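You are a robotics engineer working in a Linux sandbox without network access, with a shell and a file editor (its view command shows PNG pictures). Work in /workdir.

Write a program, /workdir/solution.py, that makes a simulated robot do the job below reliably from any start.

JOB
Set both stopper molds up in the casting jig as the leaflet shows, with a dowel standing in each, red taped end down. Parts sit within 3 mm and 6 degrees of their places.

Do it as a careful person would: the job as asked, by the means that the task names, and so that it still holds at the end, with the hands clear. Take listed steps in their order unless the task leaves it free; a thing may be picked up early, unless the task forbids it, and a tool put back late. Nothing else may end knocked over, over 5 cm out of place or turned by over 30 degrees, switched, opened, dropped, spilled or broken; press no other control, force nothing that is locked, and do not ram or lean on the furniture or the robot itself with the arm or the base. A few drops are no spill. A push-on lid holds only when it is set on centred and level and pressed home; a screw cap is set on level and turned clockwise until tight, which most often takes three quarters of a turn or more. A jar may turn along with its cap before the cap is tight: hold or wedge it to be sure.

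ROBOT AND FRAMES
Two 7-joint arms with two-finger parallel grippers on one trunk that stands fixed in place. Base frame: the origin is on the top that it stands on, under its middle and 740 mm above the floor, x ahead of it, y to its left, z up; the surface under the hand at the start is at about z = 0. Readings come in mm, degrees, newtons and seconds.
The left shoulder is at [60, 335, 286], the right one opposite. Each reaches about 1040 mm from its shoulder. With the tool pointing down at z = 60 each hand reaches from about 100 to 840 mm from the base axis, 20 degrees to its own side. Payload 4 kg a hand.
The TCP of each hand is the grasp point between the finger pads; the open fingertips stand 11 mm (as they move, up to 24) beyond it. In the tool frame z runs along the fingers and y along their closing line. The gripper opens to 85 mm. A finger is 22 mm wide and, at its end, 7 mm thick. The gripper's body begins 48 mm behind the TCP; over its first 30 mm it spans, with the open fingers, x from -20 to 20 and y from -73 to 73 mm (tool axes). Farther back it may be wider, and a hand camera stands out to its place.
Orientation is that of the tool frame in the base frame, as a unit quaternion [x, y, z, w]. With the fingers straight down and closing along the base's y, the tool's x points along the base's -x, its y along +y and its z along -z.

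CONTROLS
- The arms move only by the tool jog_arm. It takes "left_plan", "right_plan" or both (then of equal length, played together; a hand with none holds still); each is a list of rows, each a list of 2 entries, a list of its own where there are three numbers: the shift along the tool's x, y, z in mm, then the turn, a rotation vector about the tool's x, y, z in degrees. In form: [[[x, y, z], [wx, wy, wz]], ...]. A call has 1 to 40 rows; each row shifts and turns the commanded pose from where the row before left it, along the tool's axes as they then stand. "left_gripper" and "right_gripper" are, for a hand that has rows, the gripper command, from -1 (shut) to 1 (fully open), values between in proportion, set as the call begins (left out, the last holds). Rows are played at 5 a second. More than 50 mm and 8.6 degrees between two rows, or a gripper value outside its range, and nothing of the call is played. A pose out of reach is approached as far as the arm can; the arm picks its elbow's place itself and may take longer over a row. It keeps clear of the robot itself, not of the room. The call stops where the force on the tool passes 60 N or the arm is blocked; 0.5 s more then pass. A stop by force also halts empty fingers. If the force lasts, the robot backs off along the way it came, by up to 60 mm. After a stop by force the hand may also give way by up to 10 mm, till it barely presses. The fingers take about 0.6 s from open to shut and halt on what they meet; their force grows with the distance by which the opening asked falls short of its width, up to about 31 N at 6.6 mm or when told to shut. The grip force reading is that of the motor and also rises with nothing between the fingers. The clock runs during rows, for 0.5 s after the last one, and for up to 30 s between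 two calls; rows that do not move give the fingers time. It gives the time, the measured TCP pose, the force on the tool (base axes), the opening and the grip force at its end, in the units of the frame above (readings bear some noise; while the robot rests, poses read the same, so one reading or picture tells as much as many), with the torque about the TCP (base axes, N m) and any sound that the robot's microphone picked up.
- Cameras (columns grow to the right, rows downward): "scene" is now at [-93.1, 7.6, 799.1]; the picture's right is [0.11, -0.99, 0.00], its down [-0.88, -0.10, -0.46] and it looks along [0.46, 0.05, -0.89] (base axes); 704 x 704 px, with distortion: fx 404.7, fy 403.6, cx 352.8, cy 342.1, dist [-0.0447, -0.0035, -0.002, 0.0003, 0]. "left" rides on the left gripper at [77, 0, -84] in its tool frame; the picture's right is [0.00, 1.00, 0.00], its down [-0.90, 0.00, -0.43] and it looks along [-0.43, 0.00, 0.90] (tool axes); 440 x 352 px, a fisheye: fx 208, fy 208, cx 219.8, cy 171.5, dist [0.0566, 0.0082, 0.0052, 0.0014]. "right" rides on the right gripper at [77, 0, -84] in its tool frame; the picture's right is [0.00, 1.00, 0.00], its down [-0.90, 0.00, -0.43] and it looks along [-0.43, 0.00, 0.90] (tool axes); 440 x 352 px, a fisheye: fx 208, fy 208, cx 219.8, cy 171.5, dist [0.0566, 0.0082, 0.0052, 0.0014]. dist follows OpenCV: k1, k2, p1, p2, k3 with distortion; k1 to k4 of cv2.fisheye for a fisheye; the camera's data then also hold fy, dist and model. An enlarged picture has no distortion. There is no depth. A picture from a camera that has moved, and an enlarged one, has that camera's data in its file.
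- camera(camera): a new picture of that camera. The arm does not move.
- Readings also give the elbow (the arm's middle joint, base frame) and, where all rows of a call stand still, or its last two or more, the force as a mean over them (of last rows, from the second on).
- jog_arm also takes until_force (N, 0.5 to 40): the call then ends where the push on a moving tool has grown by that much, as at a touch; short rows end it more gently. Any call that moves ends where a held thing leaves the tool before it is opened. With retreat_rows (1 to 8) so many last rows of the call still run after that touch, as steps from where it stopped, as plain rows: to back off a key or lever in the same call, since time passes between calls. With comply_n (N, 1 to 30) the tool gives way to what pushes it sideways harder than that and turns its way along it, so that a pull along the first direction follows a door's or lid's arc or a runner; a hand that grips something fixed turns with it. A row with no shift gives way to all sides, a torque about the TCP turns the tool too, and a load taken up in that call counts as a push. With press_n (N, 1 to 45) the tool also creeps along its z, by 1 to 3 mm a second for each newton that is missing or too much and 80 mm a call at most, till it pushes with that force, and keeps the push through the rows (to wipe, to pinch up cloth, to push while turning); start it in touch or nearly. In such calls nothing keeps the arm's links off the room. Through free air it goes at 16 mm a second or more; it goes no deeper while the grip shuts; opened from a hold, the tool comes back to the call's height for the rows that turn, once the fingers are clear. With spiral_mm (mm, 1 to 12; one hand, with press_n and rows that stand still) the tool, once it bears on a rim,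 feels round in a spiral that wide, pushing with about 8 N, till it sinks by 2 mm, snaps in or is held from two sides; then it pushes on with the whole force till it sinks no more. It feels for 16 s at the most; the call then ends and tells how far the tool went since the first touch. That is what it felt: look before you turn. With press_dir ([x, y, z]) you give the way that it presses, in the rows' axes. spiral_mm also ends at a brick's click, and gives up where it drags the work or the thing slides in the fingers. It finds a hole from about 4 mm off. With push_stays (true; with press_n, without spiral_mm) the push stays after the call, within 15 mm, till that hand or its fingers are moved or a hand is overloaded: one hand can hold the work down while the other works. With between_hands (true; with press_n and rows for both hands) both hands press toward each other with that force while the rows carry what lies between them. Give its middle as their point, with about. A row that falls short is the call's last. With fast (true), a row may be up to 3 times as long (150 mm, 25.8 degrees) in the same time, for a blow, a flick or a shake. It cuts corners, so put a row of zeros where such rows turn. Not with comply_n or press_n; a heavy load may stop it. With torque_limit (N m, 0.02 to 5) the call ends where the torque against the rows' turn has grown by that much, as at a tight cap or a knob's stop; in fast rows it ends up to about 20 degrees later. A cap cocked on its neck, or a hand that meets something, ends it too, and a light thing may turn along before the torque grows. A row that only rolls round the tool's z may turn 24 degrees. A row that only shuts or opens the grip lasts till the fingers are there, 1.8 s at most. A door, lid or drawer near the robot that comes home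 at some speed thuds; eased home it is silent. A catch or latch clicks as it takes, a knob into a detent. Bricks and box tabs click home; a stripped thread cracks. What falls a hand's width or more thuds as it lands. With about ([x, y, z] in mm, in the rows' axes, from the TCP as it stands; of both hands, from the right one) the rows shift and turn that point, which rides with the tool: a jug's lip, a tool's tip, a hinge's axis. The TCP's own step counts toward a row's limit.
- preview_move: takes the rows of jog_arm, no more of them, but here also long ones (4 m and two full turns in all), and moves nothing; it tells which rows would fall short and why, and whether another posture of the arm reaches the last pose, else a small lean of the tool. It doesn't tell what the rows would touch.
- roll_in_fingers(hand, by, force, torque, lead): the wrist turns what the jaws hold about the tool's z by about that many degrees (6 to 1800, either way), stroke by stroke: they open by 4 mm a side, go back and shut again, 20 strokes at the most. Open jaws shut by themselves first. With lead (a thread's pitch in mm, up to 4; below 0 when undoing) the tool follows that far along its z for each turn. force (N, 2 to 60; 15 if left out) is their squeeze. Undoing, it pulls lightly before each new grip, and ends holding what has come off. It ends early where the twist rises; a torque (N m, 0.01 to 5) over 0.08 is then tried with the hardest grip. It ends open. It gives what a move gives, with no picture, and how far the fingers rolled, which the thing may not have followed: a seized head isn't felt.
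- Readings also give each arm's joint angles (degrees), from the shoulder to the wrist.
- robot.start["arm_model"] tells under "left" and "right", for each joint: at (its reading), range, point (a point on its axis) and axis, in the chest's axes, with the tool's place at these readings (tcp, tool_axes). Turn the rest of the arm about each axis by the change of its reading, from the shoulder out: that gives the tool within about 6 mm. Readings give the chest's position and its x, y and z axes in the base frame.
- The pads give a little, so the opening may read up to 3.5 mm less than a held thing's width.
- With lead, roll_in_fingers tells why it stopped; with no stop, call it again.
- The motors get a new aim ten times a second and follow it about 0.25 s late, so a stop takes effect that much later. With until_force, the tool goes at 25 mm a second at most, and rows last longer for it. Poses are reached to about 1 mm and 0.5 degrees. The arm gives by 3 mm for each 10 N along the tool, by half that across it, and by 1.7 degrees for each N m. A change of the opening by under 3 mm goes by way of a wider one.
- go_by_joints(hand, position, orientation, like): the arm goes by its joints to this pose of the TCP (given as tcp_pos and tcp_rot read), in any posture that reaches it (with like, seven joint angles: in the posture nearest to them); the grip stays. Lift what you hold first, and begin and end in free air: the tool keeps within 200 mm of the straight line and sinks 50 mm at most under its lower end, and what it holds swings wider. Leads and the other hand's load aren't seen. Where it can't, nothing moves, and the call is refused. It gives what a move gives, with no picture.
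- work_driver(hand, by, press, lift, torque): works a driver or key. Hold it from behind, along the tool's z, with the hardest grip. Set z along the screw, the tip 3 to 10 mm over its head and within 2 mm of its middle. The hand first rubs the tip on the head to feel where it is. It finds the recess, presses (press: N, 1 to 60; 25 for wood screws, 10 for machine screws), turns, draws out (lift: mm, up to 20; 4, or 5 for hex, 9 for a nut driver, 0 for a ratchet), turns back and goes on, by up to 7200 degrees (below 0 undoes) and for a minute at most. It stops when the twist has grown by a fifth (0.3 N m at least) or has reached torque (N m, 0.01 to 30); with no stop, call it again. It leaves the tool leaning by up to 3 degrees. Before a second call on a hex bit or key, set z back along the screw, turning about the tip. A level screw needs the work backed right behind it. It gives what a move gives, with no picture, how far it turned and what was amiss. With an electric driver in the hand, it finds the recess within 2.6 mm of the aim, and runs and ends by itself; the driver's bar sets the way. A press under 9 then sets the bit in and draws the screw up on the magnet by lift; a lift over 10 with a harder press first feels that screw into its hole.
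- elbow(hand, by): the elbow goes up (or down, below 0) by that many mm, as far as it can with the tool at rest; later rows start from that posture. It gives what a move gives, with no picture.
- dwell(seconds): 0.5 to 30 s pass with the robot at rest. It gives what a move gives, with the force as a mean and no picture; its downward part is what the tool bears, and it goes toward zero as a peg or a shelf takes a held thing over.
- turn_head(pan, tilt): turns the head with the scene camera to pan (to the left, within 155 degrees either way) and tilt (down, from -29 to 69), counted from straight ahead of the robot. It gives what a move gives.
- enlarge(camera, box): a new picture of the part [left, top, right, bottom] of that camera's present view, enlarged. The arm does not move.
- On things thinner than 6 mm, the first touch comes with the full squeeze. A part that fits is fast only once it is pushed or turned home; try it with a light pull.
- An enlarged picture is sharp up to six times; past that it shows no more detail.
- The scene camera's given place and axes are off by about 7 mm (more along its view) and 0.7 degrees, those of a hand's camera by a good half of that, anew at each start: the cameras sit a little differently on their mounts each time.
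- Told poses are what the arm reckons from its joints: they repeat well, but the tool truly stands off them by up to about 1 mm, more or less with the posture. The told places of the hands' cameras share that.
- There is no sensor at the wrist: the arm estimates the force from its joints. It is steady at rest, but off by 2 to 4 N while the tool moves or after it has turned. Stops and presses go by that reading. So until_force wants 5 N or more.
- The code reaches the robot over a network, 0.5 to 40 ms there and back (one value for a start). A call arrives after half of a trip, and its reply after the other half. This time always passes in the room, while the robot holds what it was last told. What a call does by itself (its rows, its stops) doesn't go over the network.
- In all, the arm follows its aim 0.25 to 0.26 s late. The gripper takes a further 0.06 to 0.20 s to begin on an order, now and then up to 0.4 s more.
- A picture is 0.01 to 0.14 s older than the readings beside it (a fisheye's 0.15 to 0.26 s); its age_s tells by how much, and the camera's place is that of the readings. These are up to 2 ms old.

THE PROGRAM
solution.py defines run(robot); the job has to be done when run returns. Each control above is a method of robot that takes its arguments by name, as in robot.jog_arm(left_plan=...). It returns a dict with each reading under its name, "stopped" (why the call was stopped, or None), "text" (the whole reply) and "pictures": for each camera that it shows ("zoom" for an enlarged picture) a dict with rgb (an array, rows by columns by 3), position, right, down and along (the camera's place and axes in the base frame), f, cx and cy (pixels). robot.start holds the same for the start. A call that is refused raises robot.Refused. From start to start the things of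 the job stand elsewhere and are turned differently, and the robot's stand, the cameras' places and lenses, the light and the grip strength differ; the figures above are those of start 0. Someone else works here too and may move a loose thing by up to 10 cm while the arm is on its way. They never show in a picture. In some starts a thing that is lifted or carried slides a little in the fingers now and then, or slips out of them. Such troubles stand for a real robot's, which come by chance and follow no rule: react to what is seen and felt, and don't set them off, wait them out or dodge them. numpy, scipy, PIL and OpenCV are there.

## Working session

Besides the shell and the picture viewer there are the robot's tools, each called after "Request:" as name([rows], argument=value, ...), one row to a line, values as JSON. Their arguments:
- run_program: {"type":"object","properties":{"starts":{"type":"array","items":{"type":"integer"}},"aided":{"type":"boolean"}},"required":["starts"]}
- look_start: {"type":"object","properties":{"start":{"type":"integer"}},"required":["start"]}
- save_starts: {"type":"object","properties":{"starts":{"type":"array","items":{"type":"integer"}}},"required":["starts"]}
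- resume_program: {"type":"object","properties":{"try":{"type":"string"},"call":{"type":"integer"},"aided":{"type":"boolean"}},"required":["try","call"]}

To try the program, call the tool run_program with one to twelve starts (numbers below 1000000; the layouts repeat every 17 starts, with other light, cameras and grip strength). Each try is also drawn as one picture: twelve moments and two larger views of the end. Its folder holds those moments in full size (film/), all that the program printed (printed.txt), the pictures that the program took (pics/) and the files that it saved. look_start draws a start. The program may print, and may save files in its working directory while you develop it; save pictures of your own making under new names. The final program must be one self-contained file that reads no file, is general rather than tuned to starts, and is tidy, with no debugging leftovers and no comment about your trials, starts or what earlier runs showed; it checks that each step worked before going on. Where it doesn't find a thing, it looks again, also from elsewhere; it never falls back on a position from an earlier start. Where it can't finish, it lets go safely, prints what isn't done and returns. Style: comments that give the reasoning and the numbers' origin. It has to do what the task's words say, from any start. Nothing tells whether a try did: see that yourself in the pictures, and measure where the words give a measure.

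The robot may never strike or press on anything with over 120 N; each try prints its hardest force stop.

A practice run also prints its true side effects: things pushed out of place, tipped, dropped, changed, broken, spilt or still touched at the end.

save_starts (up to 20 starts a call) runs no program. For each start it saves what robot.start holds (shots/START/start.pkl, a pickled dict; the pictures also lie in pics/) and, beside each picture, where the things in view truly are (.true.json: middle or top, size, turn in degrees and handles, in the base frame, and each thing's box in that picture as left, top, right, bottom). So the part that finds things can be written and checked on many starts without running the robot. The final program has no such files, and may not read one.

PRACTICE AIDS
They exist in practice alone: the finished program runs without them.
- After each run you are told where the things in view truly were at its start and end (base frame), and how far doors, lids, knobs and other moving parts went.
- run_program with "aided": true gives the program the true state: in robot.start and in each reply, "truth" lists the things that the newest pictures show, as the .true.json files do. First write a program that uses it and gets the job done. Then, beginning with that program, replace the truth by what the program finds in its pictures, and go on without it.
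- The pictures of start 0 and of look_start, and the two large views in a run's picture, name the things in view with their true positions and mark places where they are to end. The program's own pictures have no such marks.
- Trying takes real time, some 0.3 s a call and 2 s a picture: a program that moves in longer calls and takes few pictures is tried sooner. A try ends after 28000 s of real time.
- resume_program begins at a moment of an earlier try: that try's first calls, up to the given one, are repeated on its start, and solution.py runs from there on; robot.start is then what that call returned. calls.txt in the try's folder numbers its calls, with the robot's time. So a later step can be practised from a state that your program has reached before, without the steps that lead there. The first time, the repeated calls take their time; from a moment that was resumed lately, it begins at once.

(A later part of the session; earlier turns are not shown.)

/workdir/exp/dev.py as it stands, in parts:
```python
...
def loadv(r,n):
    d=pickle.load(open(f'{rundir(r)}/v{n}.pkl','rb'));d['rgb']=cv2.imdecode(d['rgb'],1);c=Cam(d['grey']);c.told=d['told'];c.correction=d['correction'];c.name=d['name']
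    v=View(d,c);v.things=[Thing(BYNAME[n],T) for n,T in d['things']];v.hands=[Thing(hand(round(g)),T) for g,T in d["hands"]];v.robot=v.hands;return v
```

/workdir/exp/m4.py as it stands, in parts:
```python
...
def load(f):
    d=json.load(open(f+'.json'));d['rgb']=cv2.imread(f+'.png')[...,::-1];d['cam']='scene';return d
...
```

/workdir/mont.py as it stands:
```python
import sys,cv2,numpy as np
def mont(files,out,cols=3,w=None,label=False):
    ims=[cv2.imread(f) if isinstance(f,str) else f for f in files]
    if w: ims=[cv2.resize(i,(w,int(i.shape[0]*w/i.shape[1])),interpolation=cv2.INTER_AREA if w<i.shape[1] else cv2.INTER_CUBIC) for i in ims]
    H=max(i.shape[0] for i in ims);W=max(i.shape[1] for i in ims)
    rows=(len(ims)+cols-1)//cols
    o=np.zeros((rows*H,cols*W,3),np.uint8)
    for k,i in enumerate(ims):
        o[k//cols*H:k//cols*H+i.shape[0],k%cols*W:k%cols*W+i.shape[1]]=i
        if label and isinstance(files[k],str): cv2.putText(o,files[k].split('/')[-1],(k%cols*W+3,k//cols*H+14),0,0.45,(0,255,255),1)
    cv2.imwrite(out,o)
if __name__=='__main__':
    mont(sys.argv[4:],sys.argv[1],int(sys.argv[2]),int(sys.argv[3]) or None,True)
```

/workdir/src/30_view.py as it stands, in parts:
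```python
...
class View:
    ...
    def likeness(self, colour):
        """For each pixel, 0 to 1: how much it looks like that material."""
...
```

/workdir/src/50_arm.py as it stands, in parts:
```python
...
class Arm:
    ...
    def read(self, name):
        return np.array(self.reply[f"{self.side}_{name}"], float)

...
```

```bash
cd /workdir; cat src/80_job.py; cat exp/log.py
```

```text
# ---------------------------------------------------------------------------
# The job.
# ---------------------------------------------------------------------------

TOUCH = 6.0     # N: the least push that the arm's estimate tells from its own noise
SEATED = 2.5    # mm over its place: the rim of a pocket would hold a part 14 mm over it


class Job:
    def __init__(self, robot):
        self.robot, self.arms = robot, []
        self.arms += [Arm(robot, side, self.arms) for side in ("left", "right")]
        self.table = Table(self.arms)
        self.eyes = Eyes(robot, self.table)
        self.planner = Planner(self.table)
        self.arm = None             # the one arm that is out over the table
        self.load = None            # what it holds, in its tool frame
        self.width = 0.0            # and how wide that is between the pads
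        self.guard = {}             # options for moves through free air
        self.first_views = None     # the head's pictures from before anything was touched
        self.inspected = []         # (shape, spot) where a hand has looked since the last survey

    # ----- Moving about -----

    def held(self):
        return Thing(self.load.shape, self.arm.tcp @ self.load.pose)

    def hold(self):
        return Grasp(inverse(self.load.pose), self.width, 0)

    def check_load(self):
        # The opening may read up to 3.5 mm less than the width of what is held: 4.5 for a dowel.
        if self.load and self.arm.gap < 3.5:
            self.let_go()
            raise Trouble("the part left the fingers")

    def let_go(self):
        self.table.lose(self.held())
        self.load = None
        self.arm.grip(self.width + RELEASE)

    def move(self, poses, speed):
        """A move that is meant to meet nothing."""
        stopped = self.arm.jog(poses, speed, **self.guard)
        self.check_load()
        if stopped:
            if "force" in stopped:
                # Something stands about that the cameras missed: from now on all moves end at a light push.
                self.guard = {"until_force": 2.5 * TOUCH}
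            raise Trouble(f"the arm was stopped ({stopped})")

    def feel(self, goal, speed=25.0):
        """A move that ends at a touch.  Gives whether it did."""
        stopped = self.arm.jog([goal], speed, until_force=TOUCH)
        self.check_load()
        return bool(stopped)

    def travel(self, goal):
        arm, speed = self.arm, 160.0 if self.load else 240.0
        arm.raise_elbow()
        routes = []
        for route in itertools.islice(self.planner.routes(arm, goal, self.load), 4):
            if arm.can_follow(route):
                return self.move(route, speed)
            routes.append(route)
        if not routes:
            raise Trouble("there is no clear way for the arm")
        # On a long way the elbow may drift until a joint is at its end, so go it piece by piece.
        for waypoint in routes[0]:
            arm.raise_elbow()
            if not arm.can_follow([waypoint]):
                raise Trouble("the arm cannot follow its way")
            self.move([waypoint], speed)

    def park(self, arm):
        """Up above all that stands on the table, in from the wall, and to the rest in a known posture."""
        height = max(arm.rest[2, 3], arm.aim[2, 3])
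        arm.jog([shift(z=height - arm.aim[2, 3]) @ arm.aim], 150)
        out = (arm.aim[:3, 3] - arm.linkage.shoulder)[:2]
        arm.jog([shift(*unit(out) * EASY_REACH - out, height - arm.aim[2, 3]) @ arm.aim], 150)
        if not arm.by_joints(arm.rest) and arm.jog(arm.swing(arm.aim, arm.rest)):
            raise Trouble(f"the {arm.side} arm does not get to its rest")

    def use(self, arm):
        """Takes the other arm out of the way."""
        if self.arm not in (None, arm):
            try:
                self.travel(self.arm.rest)
            except Trouble:
                self.park(self.arm)
        self.arm = arm

    def look_from(self, arm, vantage):
        """Brings an open hand there, ready for a picture.  Gives whether it could."""
        self.use(arm)
        arm.opening = OPEN
        try:
            self.travel(vantage)
        except Trouble:
            return False
        arm.settle()
        return True

    # ----- Getting to know the table -----

    def prepare(self):
        table, eyes = self.table, self.eyes
        for arm in self.arms:
            self.park(arm)
        for pan in (0, 20, -20):
            self.robot.turn_head(pan=pan, tilt=62)
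            self.arms[0].settle()
            view = eyes.head.wide()
            leaflets = eyes.find(view, LEAFLET, 3)
            table.jig = next(iter(eyes.find(view, JIG, 1)), None)
            if table.jig:
                break
        else:
            raise Impasse("the casting jig is not to be seen")
        # The jig is the same both ways round; its y is taken to point away from the robot.
        away = table.jig.pose[:3, 1] * np.sign(table.jig.pose[:3, 1] @ table.jig.middle)
        table.jig.pose = shift(*table.jig.middle[:2]) @ turn(z=heading(away) - 90)
        table.fixed += [table.jig] + leaflets
        # The first hand corrects where the head saw the jig; the second only has to agree.
        for arm, doubt in zip(self.arms, (15, 1)):
            self.calibrate(arm, doubt)
        self.use(None)
        eyes.head.calibrate(list(filter(None, [eyes.see_jig(eyes.head)])), table.jig, doubt=0)
        # Only now does the head's camera tell true places.
        table.fixed = table.things(*leaflets)
        table.fixed += eyes.find(view, LEAFLET, 3)
        # The room's wall may begin right behind the leaflets' props; 380 mm leave room for these.
        depth = max(carry(inverse(table.jig.pose), thing.points)[:, 1].max() for thing in table.fixed)
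        table.fixed.append(Thing(WALL, table.jig.pose @ shift(y=max(depth, 380))))
        for table.rack in eyes.find(eyes.head.enlarge(eyes.kit_box), RACK, 1):
            table.fixed.append(table.rack)
        self.survey()
        self.search(list(GRIPS))

    def calibrate(self, arm, doubt):
        """Views of the jig with the hand turned three ways tell its camera's error from the head's."""
        jig, sightings = self.table.jig, []
        for along, yaw in ((-50, 170), (0, 90), (50, 10), (0, 50), (0, 130)):
            # At this height the fingers pass over everything but the leaflets.
            over_jig = carry(jig.pose, [along * arm.outward, -15, 215])
            if self.look_from(arm, pointing_down(*over_jig, yaw * arm.outward)):
                sightings += filter(None, [self.eyes.see_jig(arm.camera)])
            for three in itertools.combinations(sightings, 3):
                found, misfit = arm.camera.calibrate(three, jig, doubt)
                if misfit < 1.2:
                    jig.pose = found
                    return
                arm.camera.correction = np.eye(4)
        raise Impasse(f"the {arm.side} hand's views of the jig do not agree")

    def survey(self):
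        """Takes stock with the head's camera; a hand looks closer where that leaves a part missing."""
        table, eyes = self.table, self.eyes
        self.use(None)
        views = [eyes.head.enlarge(eyes.kit_box), eyes.head.wide()]
        eyes.review_placed(views[0])
        eyes.review(views[0], table.loose)
        eyes.recover(views[0])
        for view in views:
            eyes.find_parts(view)
        table.clutter = Clutter(views[1], table.things())
        pairs = list(zip(views, self.first_views or [None, None]))
        self.first_views, self.inspected = self.first_views or views, []
        for shape in (shape for shape in GRIPS if table.missing(shape) > 0):
            last_seen = [t.middle * [1, 1, 0] for t in table.lost if t.shape is shape]
            spots = [spot for view, earlier in pairs for spot in eyes.traces(view, shape, earlier)]
            spots.sort(key=lambda spot: norm(np.array(last_seen or [table.jig.middle]) - spot, axis=1).min())
            for spot in spots[:5] + last_seen:
                self.inspect(shape, spot)
        table.lost.clear()

    def search(self, shapes):
        """Goes over the table with the hands' cameras, first where the trunk hides it from the head."""
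        for spot in corners((90, 480, 290), (140, -140, -430, 430), [0]):
            missing = [shape for shape in shapes if self.table.missing(shape) > 0]
            if missing and any(self.look_from(*vantage) for vantage in itertools.islice(self.vantages(spot), 3)):
                view = self.arm.camera.wide(arc(220, 0, *spot[:2]))
                self.eyes.find_parts(view)
                for shape in missing:
                    for trace in self.eyes.traces(view, shape)[:2]:
                        self.inspect(shape, trace)

    def vantages(self, spot):
        """(arm, pose) from which a hand's camera looks down at the spot, from its different sides."""
        arms = sorted(self.arms, key=lambda arm: stretch(arm, spot) + 200 * (arm is not self.arm))
        for arm, out, yaw in itertools.product(arms, (10, 90), (135, 45, 180, 90, 0, -135, -90, -45)):
            T = pointing_down(*spot[:2], 235, yaw * arm.outward) @ shift(x=out)
            sight = np.linspace((T @ HAND_CAMERA)[:3, 3], spot + [0, 0, 60], 60)[:45]
            if (self.table.reaches(arm, T) and self.table.room(hand(OPEN).cloud, [T]) > 15
                    and clearance(sight, self.table.fixed) > 0):
                yield arm, T

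    def inspect(self, shape, spot):
        """Looks for a missing part round the spot: with the head, and from two sides with a hand."""
        if self.table.missing(shape) <= 0 or any(s is shape and norm(p - spot) < 50 for s, p in self.inspected):
            return
        self.inspected.append((shape, spot))
        self.use(None)
        region = np.r_[arc(60 + shape.size.max() / 2, 0, *spot[:2]), arc(60, 130, *spot[:2])]
        views = [self.eyes.head.frame(region)]
        for arm, T in self.vantages(spot):
            new_side = all(norm((T @ HAND_CAMERA - view.pose)[:3, 3]) > 110 for view in views)
            if len(views) < 3 and new_side and self.look_from(arm, T):
                views.append(arm.camera.frame(region))
        if len(views) > 1:
            self.eyes.find_anyhow(views, shape, spot)

    # ----- Handling one part -----

    def pick(self, plan):
        """Takes the part up.  Someone may move things meanwhile, so it looks three times on the way."""
        arm, part, table = plan.arm, plan.part, self.table

        def grasp_pose(back=0.0):
            return part.pose @ plan.grasp.tool @ shift(z=-back)

        def still_there(mm, degrees):
            arm.settle()
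            seen = self.eyes.look_at(arm, part)
            there = seen.likely and near(seen.thing, part, mm, degrees)
            if there:
                part.pose = aligned(seen.thing, part)
            return there

        def reach_in():
            # Round a dowel that lies, the fingertips may brush the table at the very end.
            self.feel(grasp_pose())
            return apart(grasp_pose(), arm.tcp)[0] < 4

        def close_on_it():
            if apart(grasp_pose(), arm.tcp)[0] > 1.5:
                self.feel(grasp_pose(), 10)
            arm.grip(0)
            return plan.grasp.width - 4.5 < arm.gap < plan.grasp.width + 2

        self.use(arm)
        arm.opening = plan.opening
        looks = [grasp_pose(back) for back in (Planner.HIGH, 105) if table.reaches(arm, grasp_pose(back))]
        before = grasp_pose(Planner.LOOK)
        self.travel(next((T for T in looks if table.room(hand(plan.opening).cloud, [T], part) > 5), before))
        arm.settle()
        view = arm.camera.wide(arc(200, 0, *part.middle[:2]))
        self.eyes.review(view, [t for t in table.loose if norm(t.middle - part.middle) < 220])
        self.eyes.find_parts(view)
        way = part in table.loose and self.planner.pick_up(arm, part, plan.grasp)
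        if not way:
            raise Trouble("things are not where they were")
        _, arm.opening, lift = way
        self.move([before], 100)
        if not (still_there(8, 8) and reach_in() and still_there(4, 5) and close_on_it()):
            table.lose(part)
            arm.grip(way[1])
            self.move([before], 60)
            raise Trouble("the part is not where the hand expected it")
        table.loose.remove(part)
        self.load, self.width = Thing(part.shape, inverse(arm.tcp) @ part.pose), plan.grasp.width
        self.move([shift(*lift) @ arm.aim], 40)

    def release(self):
        """Opens the fingers a little, and draws them back along their length."""
        self.let_go()
        self.move([self.arm.aim @ shift(z=-Planner.LOOK)], 50)

    def tool_for(self, place, height):
        """The tool's pose for the held part to be so high over the place."""
        return shift(z=height) @ place.pose @ inverse(self.load.pose)

    def height_over(self, place):
        return self.held().middle[2] - place.middle[2]

    def measure_load(self, place):
        """Looks how the part lies in the hand.  Gives by how much that differs from what was thought,
        or None if it is not to be made out."""
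        self.arm.settle()
        self.check_load()
        before = self.held()
        seen = self.eyes.in_hand(self.arm, before, place)
        if not seen.likely:
            return None
        self.load.pose = inverse(self.arm.tcp) @ seen.thing.pose
        log('hold changed', difference(self.load.pose @ inverse(before.pose) @ self.arm.tcp, np.eye(4)))
        return norm(seen.thing.points - before.points, axis=1).max()

    def steer(self, place):
        """Brings the held part over its place.  The arm sticks and slips by about half a millimetre,
        but its readings tell where it really is."""
        for _ in range(6):
            error = difference(place.pose, self.held().pose)
            if np.abs(error[:2]).max() < 0.3:
                break
            self.feel(shift(*0.7 * error[:2]) @ self.arm.aim, 10)
        log('steered', _, error)

    def lower(self, place, height, speed):
        """Lowers the held part to that height over its place.  Gives whether it touched on the way."""
        touched = self.feel(shift(z=height - self.height_over(place)) @ self.arm.aim, speed)
        log('lowered', height, touched, difference(place.pose, self.held().pose), self.arm.read('joint angles').round())
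        return touched

    def work_in(self, place):
        """Feels round for the opening with a part that has caught on an edge."""
        arm = self.arm
        arm.jog([arm.aim], press_n=10, spiral_mm=2.5, press_dir=(-arm.aim[2, :3]).tolist())
        arm.aim = arm.tcp
        self.check_load()
        log('spiral', difference(place.pose, self.held().pose))
        self.lower(place, -4, 10)

    def insert(self, step, place):
        """Brings the held part down into its place, and lets go once it sits on the floor there."""
        arm, table = self.arm, self.table
        # High enough for a part that has slid down by 20 mm, or tipped by 8 degrees, on the way.
        hover = step.clear + 25 + 0.07 * step.shape.size[0]
        # Later tries begin a little aside, where the part shows against another background.
        for aside in (0, 0, -20, 20, 0):
            self.travel(shift(*aside * table.jig.pose[:2, 1]) @ self.tool_for(place, hover))
            slid = self.measure_load(place)
            if table.room(hand(round(self.width)).cloud, [self.tool_for(place, 0)]) < -0.5:
                raise Trouble("the part has slid so that the fingers would be in the way")
            if slid is None or slid > 8 or self.feel(self.tool_for(place, step.clear + 5)):
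                continue
            if (self.measure_load(place) or 0) > 3:
                continue
            self.steer(place)
            if step.clear > step.entry and not self.lower(place, step.entry + 3, 15):
                self.steer(place)
            self.lower(place, -4, 10 if step.entry < 50 else 20)
            if self.height_over(place) > SEATED:
                self.measure_load(place)
                error = difference(place.pose, self.held().pose)
                if self.height_over(place) > SEATED and norm(error[:2]) < 3.5 and norm(error[3:5]) < 8:
                    self.work_in(place)
            if self.height_over(place) < SEATED:
                if step.snug:
                    self.feel(shift(*step.snug * table.jig.pose[:2, 1], 0.5) @ arm.aim, 5)
                self.release()
                arm.settle()
                return self.eyes.in_place(arm, place)
            self.move([shift(z=step.clear + 10 - self.height_over(place)) @ arm.aim], 40)
        raise Trouble("the part does not go in")

    def set_down(self, goal):
        """Puts the held part on the table; by touch alone, if it cannot be made out."""
        place = Thing(self.load.shape, goal)
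        self.travel(self.tool_for(place, 40))
        self.measure_load(place)
        self.feel(self.tool_for(place, 10))
        self.lower(place, -15, 10)
        self.release()

    def put_aside(self):
        """Empties the hand: on bare table if it can, else on whatever lies below it."""
        part, planner = self.held(), self.planner
        rests = [rest @ s for rest in part.shape.rests for s in part.shape.symmetries]
        handiest = min(rests, key=lambda rest: lean(rest @ self.hold().tool))
        as_held = shift(*-part.middle[:2], -part.points[:, 2].min()) @ part.pose
        goals = [goal for rest in (handiest, as_held) for goal in planner.free_places(part, [rest])
                 if planner.put_down(self.arm, part, self.hold(), goal, 15) is not None]
        for goal in goals[::3][:4]:
            with contextlib.suppress(Trouble):
                if self.load:
                    self.set_down(goal)
        if self.load:
            self.feel(shift(z=-self.held().points[:, 2].min() - 5) @ self.arm.aim)
            self.release()

    # ----- The steps -----

    def choose(self, step):
        """(plan, direct): one that brings a part straight to its place, or else one that sets it
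        down more handily; or None."""
        table, planner, shape = self.table, self.planner, step.shape
        place = table.place(step).pose
        way_in = np.vstack([carry(shift(z=z) @ place, shape.cloud) for z in np.linspace(0, step.clear, 3)])
        # What has fallen on the place has to be the first to go.
        parts = ([t for t in table.loose if clearance(way_in, [t]) < 0]
                 or [t for t in table.loose if t.shape is shape])
        goals = [place @ s for s in shape.symmetries]
        plans = list(filter(None, (planner.plan(t, goals, step.clear, self.arm) for t in parts if t.shape is shape)))
        if plans:
            # Beside a rear half the fingers have less room, so the awkward halves go in first.
            fair = [plan for plan in plans if plan.cost < 12 and step.snug]
            return (max(fair, key=lambda p: p.cost) if fair else min(plans, key=lambda p: p.cost)), True
        for part in parts:
            for rests in ways_to_right(part):
                plan = planner.plan(part, planner.free_places(part, rests), 15, self.arm)
                if plan:
                    return plan, False
        return None

    def attempt(self, step):
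        choice = self.choose(step)
        if not choice:
            self.survey()
            self.search([step.shape])
            if step in self.table.placed:
                return
            choice = self.choose(step)
        if not choice:
            seen = any(t.shape is step.shape for t in self.table.loose)
            raise Impasse(f"no {step.shape.name} {'can be taken hold of' if seen else 'is to be seen'}")
        plan, direct = choice
        try:
            self.pick(plan)
            if direct:
                self.insert(step, Thing(step.shape, plan.goal))
            else:
                self.set_down(plan.goal)
        except Trouble:
            self.planner.failures += [(plan.arm, end) for end in plan.ends]
            raise

    def work(self):
        """Goes through the leaflet's steps, always at the first one whose part is not seen at its place."""
        table, tries = self.table, collections.Counter()
        while table.to_do():
            step = table.to_do()[0]
            tries[step] += 1
            if tries[step] > 20:
                raise Impasse(f"the {step.name} could not be set")
            try:
                if self.load:
                    self.put_aside()
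                elif not table.lost:
                    self.attempt(step)
                if table.lost or not table.to_do():
                    self.survey()
            except Trouble as trouble:
                print(f"{step.name}: {trouble}")

    def clear_hands(self):
        with contextlib.suppress(Trouble):
            if self.load:
                self.put_aside()
        with contextlib.suppress(Trouble):
            self.use(None)


def run(robot):
    job = Job(robot)
    try:
        job.prepare()
        job.work()
    except (Trouble, Impasse, robot.Refused) as reason:
        print(f"Stopping: {reason}.")
    finally:
        job.clear_hands()
    left = [step.name for step in job.table.to_do()]
    print(f"Not done: {', '.join(left)}." if left else "All ten parts are seen at their places.")


# ---- development logging (not part of the final program) ----
import time as _time, traceback as _tb, pickle as _pickle
_LOG = open('log.txt', 'w'); _CLOCK = [0.0, 0]; _TRUTH = {}
def _fmt(a):
    if isinstance(a, Thing): return f"<{a.shape.name} {_fmt(a.middle)} yaw {heading(a.pose[:3,0]):.1f} up {_fmt(a.pose[2,:3])}>"
    if isinstance(a, Sighting): return f"{_fmt(a.thing)} q{a.quality:.2f} f{a.filled:.2f} e{a.evidence:.0f}"
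    if isinstance(a, Plan): T=a.part.pose@a.grasp.tool; return f"Plan({a.arm.side} {_fmt(a.part)} tcp {_fmt(T[:3,3])} lean {lean(T):.0f}/{lean(a.goal@a.grasp.tool):.0f} cam {heading(T[:3,0]):.0f}/{heading((a.goal@a.grasp.tool)[:3,0]):.0f} w {a.grasp.width:.0f} gc {a.grasp.cost:.1f} open {a.opening} cost {a.cost:.1f})"
    if isinstance(a, (Shape, Step)): return a.name
    if isinstance(a, Arm): return a.side
    if isinstance(a, View): return f"pic{a.number}"
    if isinstance(a, Camera): return a.name
    if isinstance(a, np.ndarray) and a.shape == (4, 4): return f"T({_fmt(a[:3,3])} cam {heading(a[:3,0]):.0f} lean {lean(a):.0f})"
    if isinstance(a, np.ndarray) and a.ndim > 1: return f"arr{a.shape}"
    if isinstance(a, (np.ndarray, list, tuple)): return '[' + ' '.join(map(_fmt, a)) + ']'
    if isinstance(a, (float, np.floating)): return f"{a:.2f}".rstrip('0').rstrip('.') if abs(a) < 20 else f"{a:.1f}"
    return str(a)
def log(*a): print(f"{_CLOCK[0]:.0f}s #{_CLOCK[1]}", *map(_fmt, a), file=_LOG, flush=True)
def _trace(cls, name, args=True):
    f = getattr(cls, name, None)
    if f is None: return
    def g(self, *a, **k):
        t = _time.process_time()
        if args == 'enter': log('>', name, *a)
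        try: r = f(self, *a, **k)
        except Trouble as e: log('!', name, repr(e)); raise
        if name == 'find' and a[2] == 0: return r
        if args != 'enter' or r is not None: log(name, *(a if args is True else ()), '->', r, f"({_time.process_time()-t:.1f})")
        return r
    setattr(cls, name, g)
for _n in ('find',): _trace(Eyes, _n)
for _n in ('look_at', 'in_hand'): _trace(Eyes, _n, False)
for _n in ( 'survey', 'calibrate', 'travel', 'set_down', 'attempt', 'inspect', 'search', 'put_aside', 'park'): _trace(Job, _n, 'enter')
_trace(Job, 'choose', False)
_cal = Camera.calibrate
def _cal2(self, s, jig, doubt):
    r = _cal(self, s, jig, doubt); log('calibrated', self.name, difference(self.correction, np.eye(4)), r[0][:3, 3], heading(r[0][:3, 0]), 'misfit', r[1]); return r
Camera.calibrate = _cal2
_enl = Camera.enlarge; _JOB = []
def _enl2(self, box):
    v = _enl(self, box); v.number = _CLOCK[1]; job = _JOB[0]
    things = [(t.shape.name, t.pose) for t in job.table.things() + ([job.held()] if job.load else [])]
    _pickle.dump(dict(rgb=cv2.imencode('.png', v.rgb.astype(np.uint8))[1], f=v.f, cx=v.centre[0], cy=v.centre[1], told=v.told, correction=self.correction, grey=self.grey, name=self.name,
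                      things=things, hands=[(a.gap, a.tcp) for a in job.arms]), open(f'v{v.number}.pkl', 'wb'))
    return v
Camera.enlarge = _enl2
_init = Job.__init__
def _init2(self, robot): _init(self, robot); _JOB.append(self)
Job.__init__ = _init2
class _Spy:
    def __init__(s, r): s._r = r; s.start = r.start; s.Refused = r.Refused
    def __getattr__(s, n):
        def f(**k):
            try: r = getattr(s._r, n)(**k)
            except s.Refused as e: log('REFUSED', n, str(e)[:200]); raise
            _CLOCK[0] = r.get('time_s', _CLOCK[0]); _CLOCK[1] += 1
            with open('calls.log', 'a') as o: print(_CLOCK[1], n, {a: (len(b) if 'plan' in a else b) for a, b in k.items()}, r['text'].replace('\n', ' | '), file=o)
            if n == 'preview_move' and 'fall short' in r['text']: log('preview', r['text'][:250].replace('\n', ' '))
            if r.get('stopped') and 'until_force' not in k: log('STOPPED', r['stopped'])
            for key in r:
                if 'sound' in key or 'heard' in key: log('SOUND', r[key])
            if r.get('truth'):
                with open('truth.log', 'a') as o: print(_CLOCK[1], _CLOCK[0], [(t['name'], t['centre'], t['yaw'], t['tilt']) for t in (r['truth']['things'] if isinstance(r['truth'], dict) else r['truth']) if 'centre' in t], file=o)
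            return r
        return f
_run = run
def run(robot):
    try: _run(_Spy(robot))
    except Exception: log(_tb.format_exc()); print('EXC', _tb.format_exc()[-300:])
    log('end', _time.process_time())
```

```bash
cd /workdir; cat exp/dev.py; cat exp/sim.py; cat lg.sh; cat exp/show.py; ls exp; ls runs | tail -12
```

```text
import glob,pickle,time,sys,json
for _f in sorted(glob.glob('/workdir/src/[0-9]*.py')): exec(compile(open(_f).read(),_f,'exec'))
sys.path.insert(0,'/workdir')
from mont import mont
np.set_printoptions(precision=2,suppress=True,linewidth=170)
class Cam:
    def __init__(s,grey=(100,100,100)): s.correction=np.eye(4);s.arms=[];s.grey=np.array(grey,float)
def overlay(view,things,others=(),gain=1.5,up=1,col=(0,255,0)):
    im=np.ascontiguousarray(np.clip(view.rgb[...,::-1]*gain,0,255).astype(np.uint8))
    if up>1: im=cv2.resize(im,None,fx=up,fy=up,interpolation=cv2.INTER_CUBIC)
    for t in things:
        if not len(t.shape.edges):
            m=cv2.resize(view.mask([t]),im.shape[1::-1],interpolation=cv2.INTER_NEAREST);cv2.drawContours(im,cv2.findContours(m,cv2.RETR_LIST,cv2.CHAIN_APPROX_NONE)[0],-1,(0,200,255),1);continue
        P,_=visible_samples(view,t,[o for o in others if o is not t],5)
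        for u in view.pixels(carry(inverse(view.pose)@t.pose,P)): cv2.circle(im,tuple((((u+.5)*up-.5)*16).round().astype(int)),10,col,-1,cv2.LINE_AA,4)
    return im
def loadpic(f):
    f=f[:-4] if f.endswith('.png') else f
    d=json.load(open(f+'.json'));d['rgb']=cv2.imread(f+'.png')[...,::-1];return d
SH={'mold half':HALF,'mold collar':COLLAR,'upright':UPRIGHT,'bridge bar':BAR,'taped dowel':DOWEL}
def truth(st):
    th=json.load(open(f'/workdir/shots/{st%17}/pics/000_scene.true.json'))['things'];out=[]
    for t in th:
        if t['name'] in SH: out.append(Thing(SH[t['name']],shift(*t['centre'][:2],t['foot_top_z'][0])@turn(z=t['yaw'])))
    d=np.mean([t.pose[:3,3] for t in out if t.shape is DOWEL],0)
    return out+[Thing(JIG,shift(d[0]-15,d[1]+255)@turn(z=-90)),Thing(RACK,shift(d[0]+25,d[1])@turn(z=-90))]
def desc(t): return f"{t.shape.name} {t.middle.round(1)} yaw {heading(t.pose[:3,0]):.1f} up {t.pose[2,:3].round(2)}"
BYNAME={s.name:s for s in (HALF,COLLAR,UPRIGHT,BAR,DOWEL,JIG,RACK,LEAFLET,TRUNK,ARM_BASE,WALL)}
def rundir(r):
    return sorted(glob.glob(f'/workdir/runs/*_start{r}'))[-1] if '_' not in str(r) else f'/workdir/runs/{r}'
def loadv(r,n):
    d=pickle.load(open(f'{rundir(r)}/v{n}.pkl','rb'));d['rgb']=cv2.imdecode(d['rgb'],1);c=Cam(d['grey']);c.told=d['told'];c.correction=d['correction'];c.name=d['name']
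    v=View(d,c);v.things=[Thing(BYNAME[n],T) for n,T in d['things']];v.hands=[Thing(hand(round(g)),T) for g,T in d["hands"]];v.robot=v.hands;return v
# offline Job from a saved view
exec(open('/workdir/exp/dev.py').read())
exec(open('/workdir/exp/log.py').read().split('_LOG =')[0]+'def _fmt'+open('/workdir/exp/log.py').read().split('def _fmt')[1].split('def log')[0])
def log(*a): print(*map(_fmt,a))
class Fake:
    class Refused(Exception): pass
    def __init__(s,st): s.start=pickle.load(open(f'/workdir/shots/{st%17}/start.pkl','rb'))
def set_arm(a,T,gap=85):
    q=a.linkage.postures(T)[0];r=dict(a.reply);s=a.side
    r.update({s+'_tcp_pos':T[:3,3],s+'_tcp_rot':Rotation.from_matrix(T[:3,:3]).as_quat(),s+'_finger_gap':gap,s+'_joint angles':q,s+'_elbow':a.linkage.frames(q)[0][:3,3]})
    a.note(r);a.aim=a.tcp;a.opening=gap
def job_of(st,things):
    job=Job(Fake(st));t=job.table
    t.jig=[x for x in things if x.shape is JIG][0];t.rack=next((x for x in things if x.shape is RACK),None)
    t.fixed+=[x for x in things if x.shape not in GRIPS and x.shape is not TRUNK]
    if not any(x.shape is WALL for x in t.fixed):
        t.fixed.append(Thing(WALL,t.jig.pose@shift(y=max(380,*[carry(inverse(t.jig.pose),x.points)[:,1].max() for x in t.fixed]))))
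    for x in things:
        if x.shape in GRIPS: t.add(x)
    for a in job.arms: set_arm(a,a.rest)
    return job
def job_at(r,n):
    v=loadv(r,n);return job_of(int(rundir(r).split('start')[-1]),v.things)
def job_true(st):
    th=json.load(open(f'/workdir/shots/{st%17}/pics/000_scene.true.json'))['things']
    L=[Thing(LEAFLET,shift(*t['centre'][:2])@turn(z=t['yaw'])@shift(y=-75)) for t in th if t['name']=='leaflet']
    T=truth(st);j=T[-2].pose
    return job_of(st,T+L+[Thing(LEAFLET,shift(j[0,3]+185,j[1,3]-632)@turn(z=-90))])
#!/bin/bash
# lg.sh start from to [width]: log lines of the latest run of that start between two call numbers
d=$(ls -d /workdir/runs/*_start$1 | tail -1); [[ $1 == *_* ]] && d=/workdir/runs/$1
awk -v a=$2 -v b=$3 '/^[0-9]+s #/{n=substr($2,2)+0} n>=a&&n<=b' $d/log.txt | cut -c1-${4:-200}
# usage: show.py tile cols start:n start:n-m n ...   (suffix r = raw, no overlay; the start carries over)
exec(open('/workdir/exp/dev.py').read())
tile,cols=int(sys.argv[1]),int(sys.argv[2]);ims=[];ns=[]
for a in sys.argv[3:]:
    if ':' in a: r,a=a.split(':')
    have=sorted(int(f.split('/v')[-1][:-4]) for f in glob.glob(rundir(r)+'/v*.pkl'))
    raw=a.endswith('r');a=a.rstrip('r')
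    if '-' in a: lo,hi=map(int,a.split('-'));ns+=[(r,n,raw) for n in have if lo<=n<=hi]
    else: ns.append((r,min(have,key=lambda n:abs(n-int(a))),raw))
for r,n,raw in ns:
    v=loadv(r,n);al=v.things+v.hands;im=cv2.resize(overlay(v,[] if raw else al,al,gain=1.4),(tile,tile),interpolation=cv2.INTER_AREA if tile<v.size[0] else cv2.INTER_CUBIC)
    cv2.putText(im,f'{r}:{n} {v.camera.name}',(4,16),0,.55,(0,255,255),1);ims.append(im)
while len(ims)%cols: ims.append(ims[0]*0)
cv2.imwrite('/tmp/a.png',np.vstack([np.hstack(ims[i:i+cols]) for i in range(0,len(ims),cols)]))
base.py
c2.py
chroma.py
dev.py
e1.py
e2.py
f1.py
g1.py
g2.py
g3.py
grip.py
like.py
log.py
m1.py
m2.py
m3.py
m4.py
m5.py
m6.py
show.py
sim.py
sol_022.py
t_fill.py
t_plan.py
021_start8
021_start9
022_start10
022_start11
022_start5
022_start8
023_start12
023_start13
023_start14
023_start16
023_start22
023_start25
```

```bash
cd /workdir; for s in 12 13 14 16 22 25; do echo "== $s"; grep -n -i "leaflet" runs/023_start$s/log.txt | head -14 | cut -c1-170; done; python - <<'E'
import json
for st in (12,13,14,16,5,8):
    th=json.load(open(f'/workdir/shots/{st}/pics/000_scene.true.json'))['things']
    print(st,[(t['name'],t.get('centre'),t.get('yaw'),t.get('size')) for t in th if 'leaf' in t['name']])
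E
```

```text
== 12
3:14s #10   candidate <leaflet [553.3 40.9 131.3] yaw -89.9 up [0 -0 1]> q0.44 f0.96 e73
4:14s #11   candidate <leaflet [549.0 -579.0 131.4] yaw -87.2 up [-0.01 0 1]> q0.57 f0.85 e96
5:14s #12   candidate <leaflet [249.6 -96.7 131.4] yaw 95.4 up [-0 0 1]> q0.46 f0.50 e54
6:14s #12 find pic9 leaflet 3 -> [] (0.8)
29:67s #46   candidate <leaflet [557.5 31.4 131.8] yaw -89.7 up [-0 -0.01 1]> q1.00 f0.97 e230
30:67s #47   candidate <leaflet [561.3 -596.2 131.4] yaw -88.9 up [-0.01 -0 1]> q0.84 f0.86 e157
31:67s #48   candidate <leaflet [256.8 -118.5 131.4] yaw 96.1 up [-0 -0 1]> q0.42 f0.46 e37
32:67s #48 find pic9 leaflet 3 -> [<leaflet [557.5 31.4 131.8] yaw -89.7 up [-0 -0.01 1]> <leaflet [561.3 -596.2 131.4] yaw -88.9 up [-0.01 -0 1]>] (0.7)
== 13
3:15s #10   candidate <leaflet [636.3 -14.81 131.4] yaw -96.3 up [0 0 1]> q0.93 f0.96 e164
4:15s #11   candidate <leaflet [643.8 -687.2 131.4] yaw -89.5 up [0 0 1]> q0.86 f0.89 e94
5:15s #12   candidate <leaflet [458.0 -318.7 131.4] yaw 93.6 up [0 -0 1]> q0.38 f0.43 e4
6:15s #12 find pic9 leaflet 3 -> [<leaflet [636.3 -14.81 131.4] yaw -96.3 up [0 0 1]> <leaflet [643.8 -687.2 131.4] yaw -89.5 up [0 0 1]>] (0.9)
10:19s #18   candidate <leaflet [638.7 -14.58 131.4] yaw -96.6 up [-0 0 1]> q0.88 f0.97 e144
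11:19s #19   candidate <leaflet [635.7 -672.1 131.4] yaw -91.8 up [0 -0 1]> q0.55 f0.78 e75
12:19s #20   candidate <leaflet [397.9 -71.1 131.4] yaw 60.4 up [0 0 1]> q0.44 f0.57 e12
13:19s #20 find pic17 leaflet 3 -> [<leaflet [638.7 -14.58 131.4] yaw -96.6 up [-0 0 1]>] (1.5)
37:74s #56   candidate <leaflet [607.9 -17.39 131.5] yaw -96.8 up [-0 -0 1]> q0.73 f0.97 e111
38:74s #57   candidate <leaflet [613.1 -655.4 131.4] yaw -89.8 up [-0 0 1]> q0.17 f0.77 e96
39:74s #58   candidate <leaflet [394.4 -60.3 131.4] yaw 59.1 up [0 0 1]> q0.48 f0.52 e17
40:74s #58 find pic17 leaflet 3 -> [<leaflet [607.9 -17.39 131.5] yaw -96.8 up [-0 -0 1]>] (1.6)
== 14
3:26s #10   candidate <leaflet [572.8 67.3 131.5] yaw -89.5 up [-0 -0 1]> q0.98 f0.97 e216
4:26s #11   candidate <leaflet [549.7 -550.4 131.4] yaw -88.8 up [-0.01 0 1]> q0.61 f0.87 e112
13:    leaflets = eyes.find(view, LEAFLET, 3)
== 16
3:14s #10   candidate <leaflet [707.5 28.3 131.4] yaw 94.6 up [-0 0 1]> q0.98 f0.99 e82
4:14s #11   candidate <leaflet [607.9 -648.7 131.4] yaw -88.5 up [-0.01 -0 1]> q0.98 f0.86 e191
5:14s #12   candidate <leaflet [490.6 -535.3 131.4] yaw 146.4 up [-0 0 1]> q0.64 f0.55 e33
6:14s #12 find pic9 leaflet 3 -> [<leaflet [707.5 28.3 131.4] yaw 94.6 up [-0 0 1]> <leaflet [607.9 -648.7 131.4] yaw -88.5 up [-0.01 -0 1]>] (1.1)
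29:68s #47   candidate <leaflet [612.0 35.6 131.5] yaw -86.0 up [-0 -0 1]> q0.69 f0.97 e87
30:68s #48   candidate <leaflet [609.6 -647.9 131.4] yaw -89.2 up [-0.01 -0 1]> q0.84 f0.86 e151
31:68s #49   candidate <leaflet [488.9 -533.2 131.4] yaw 146.0 up [0 -0 1]> q0.60 f0.55 e25
32:68s #49 find pic9 leaflet 3 -> [<leaflet [612.0 35.6 131.5] yaw -86.0 up [-0 -0 1]> <leaflet [609.6 -647.9 131.4] yaw -89.2 up [-0.01 -0 1]>] (0.9)
== 22
3:27s #10   candidate <leaflet [517.0 55.4 131.4] yaw -89.4 up [-0 0 1]> q0.40 f0.97 e24
4:27s #11   candidate <leaflet [505.0 -549.3 131.4] yaw -88.5 up [-0.01 0 1]> q0.62 f0.88 e113
5:27s #12   candidate <leaflet [208.5 -9.94 131.4] yaw 96.7 up [0 0 1]> q0.35 f0.53 e23
6:27s #12 find pic9 leaflet 3 -> [] (0.6)
29:80s #45   candidate <leaflet [519.0 57.7 131.8] yaw -90.5 up [-0 -0.01 1]> q1.00 f0.97 e228
30:80s #46   candidate <leaflet [508.9 -545.5 131.4] yaw -88.5 up [-0.01 0 1]> q0.66 f0.87 e120
31:80s #47   candidate <leaflet [204.5 -10.74 131.4] yaw 99.3 up [0 0 1]> q0.30 f0.46 e7
32:80s #47 find pic9 leaflet 3 -> [<leaflet [519.0 57.7 131.8] yaw -90.5 up [-0 -0.01 1]>] (0.6)
== 25
3:15s #10   candidate <leaflet [547.3 -646.1 131.4] yaw -89.1 up [-0.01 0 1]> q0.66 f0.85 e123
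4:15s #11   candidate <leaflet [402.0 -143.1 131.4] yaw -91.1 up [0 0 1]> q0.36 f0.68 e3
5:15s #11 find pic9 leaflet 3 -> [] (0.8)
28:70s #46   candidate <leaflet [554.9 -648.1 131.4] yaw -89.3 up [-0.01 -0 1]> q0.91 f0.85 e153
29:70s #47   candidate <leaflet [458.0 -152.9 131.4] yaw -111.0 up [-0 -0 1]> q0.29 f0.75 e-21
30:70s #47 find pic9 leaflet 3 -> [<leaflet [554.9 -648.1 131.4] yaw -89.3 up [-0.01 -0 1]>] (0.8)
12 [('leaflet', [554.0, 30.0, 133.0], -90.0, [420.0, 193.0, 265.0])]
13 [('leaflet', [603.0, -14.0, 133.0], -97.0, [420.0, 193.0, 265.0])]
14 [('leaflet', [575.0, 71.0, 133.0], -89.0, [420.0, 193.0, 265.0])]
16 [('leaflet', [607.0, 34.0, 133.0], -86.0, [420.0, 193.0, 265.0])]
5 [('leaflet', [516.0, 57.0, 133.0], -91.0, [420.0, 193.0, 265.0])]
8 [('leaflet', [519.0, -130.0, 133.0], -91.0, [420.0, 193.0, 265.0])]
```

```bash
cd /workdir; python exp/show.py 400 4 25:9r 22:9r 13:17r 14:9r 12:9r 16:9r 13:57r 22:46r
```

```text
(no output)
```

View /tmp/a.png

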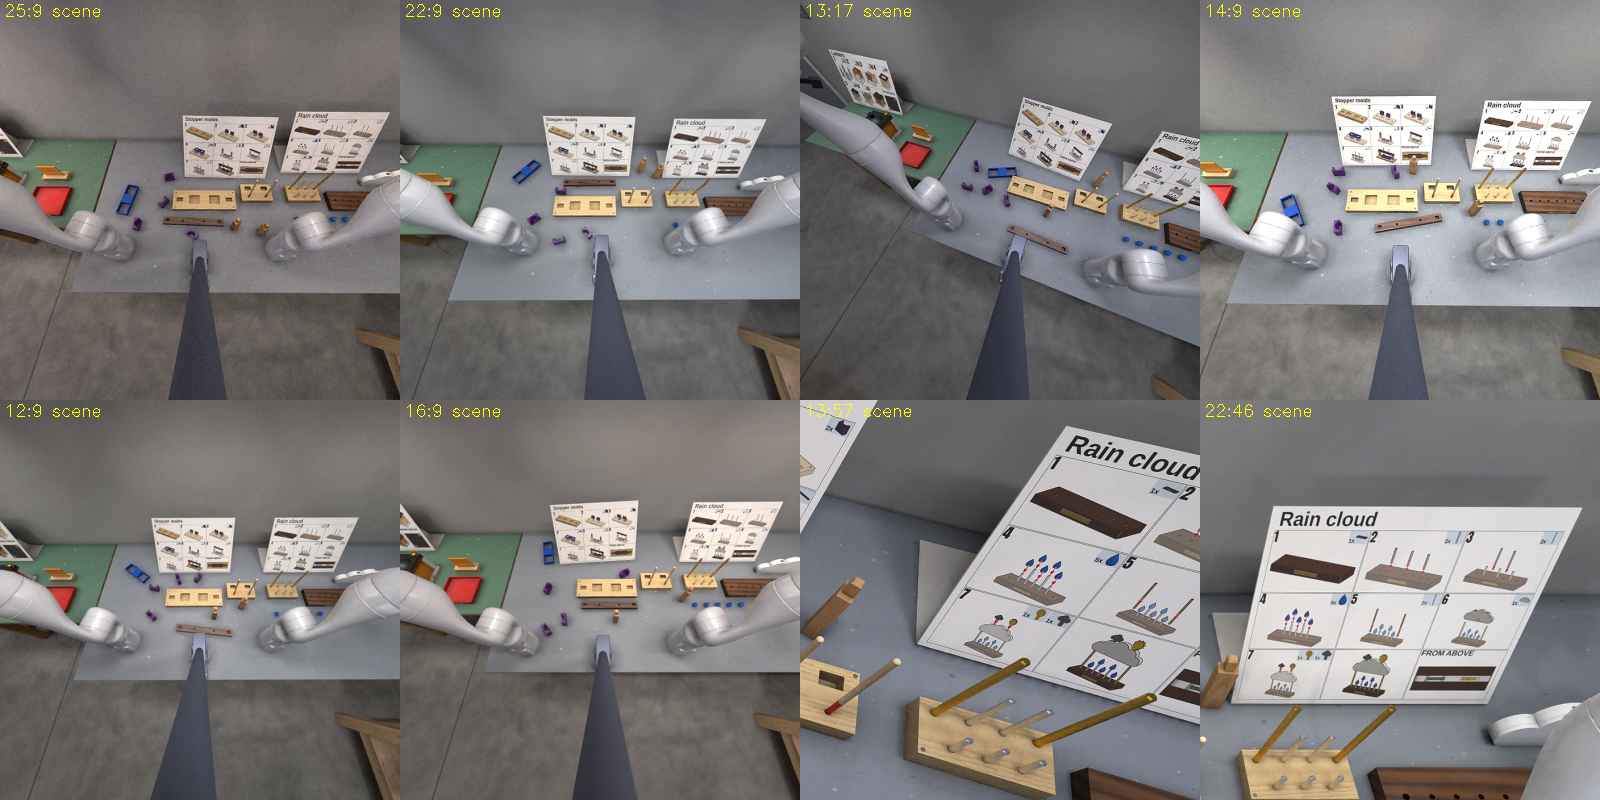

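```bash
cd /workdir; cat > /tmp/t1.py <<'E'
exec(open('/workdir/exp/dev.py').read())
ims=[]
for r in (25,22,13,14):
    v=loadv(r,9);h,s,val=np.moveaxis(v.hsv,2,0)
    a=v.likeness('paper')
    b=((ndimage.grey_closing(val*(1-s),25)/v.camera.grey.mean()-1.1)*5).clip(0,1)
    ims.append(np.vstack([cv2.resize(x,(350,350)) for x in (a,b)]))
cv2.imwrite('/tmp/a.png',np.hstack(ims)*255)
E
python /tmp/t1.py; ./lg.sh 13 10 22 150
```

```text
15s #10   candidate <leaflet [636.3 -14.81 131.4] yaw -96.3 up [0 0 1]> q0.93 f0.96 e164
15s #11   candidate <leaflet [643.8 -687.2 131.4] yaw -89.5 up [0 0 1]> q0.86 f0.89 e94
15s #12   candidate <leaflet [458.0 -318.7 131.4] yaw 93.6 up [0 -0 1]> q0.38 f0.43 e4
15s #12 find pic9 leaflet 3 -> [<leaflet [636.3 -14.81 131.4] yaw -96.3 up [0 0 1]> <leaflet [643.8 -687.2 131.4] yaw -89.5 up [0 0 1]>] (0.9)
15s #13   candidate <jig [344.1 -19.82 12.43] yaw 90.1 up [0 0 1]> q0.59 f0.99 e232
15s #14   candidate <jig [391.5 -413.8 12.24] yaw 89.9 up [-0 0 1]> q0.35 f0.79 e34
15s #14 find pic9 jig 1 -> [] (0.5)
19s #18   candidate <leaflet [638.7 -14.58 131.4] yaw -96.6 up [-0 0 1]> q0.88 f0.97 e144
19s #19   candidate <leaflet [635.7 -672.1 131.4] yaw -91.8 up [0 -0 1]> q0.55 f0.78 e75
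19s #20   candidate <leaflet [397.9 -71.1 131.4] yaw 60.4 up [0 0 1]> q0.44 f0.57 e12
19s #20 find pic17 leaflet 3 -> [<leaflet [638.7 -14.58 131.4] yaw -96.6 up [-0 0 1]>] (1.5)
19s #21   candidate <jig [371.1 -147.8 12.03] yaw 97.6 up [-0 0 1]> q0.29 f0.84 e20
19s #22   candidate <jig [345.0 -16.6 12.13] yaw 90.0 up [-0 0 1]> q0.70 f0.99 e233
19s #22 find pic17 jig 1 -> [<jig [345.0 -16.6 12.13] yaw 90.0 up [-0 0 1]>] (0.5)
19s #22 > calibrate left 15
19s #22 > travel T([330.0 33.4 215.0] cam -10 lean 0)[ WARN:0@0.559] global loadsave.cpp:1063 imwrite_ Unsupported depth image for selected encoder is fallbacked to CV_8U.
```

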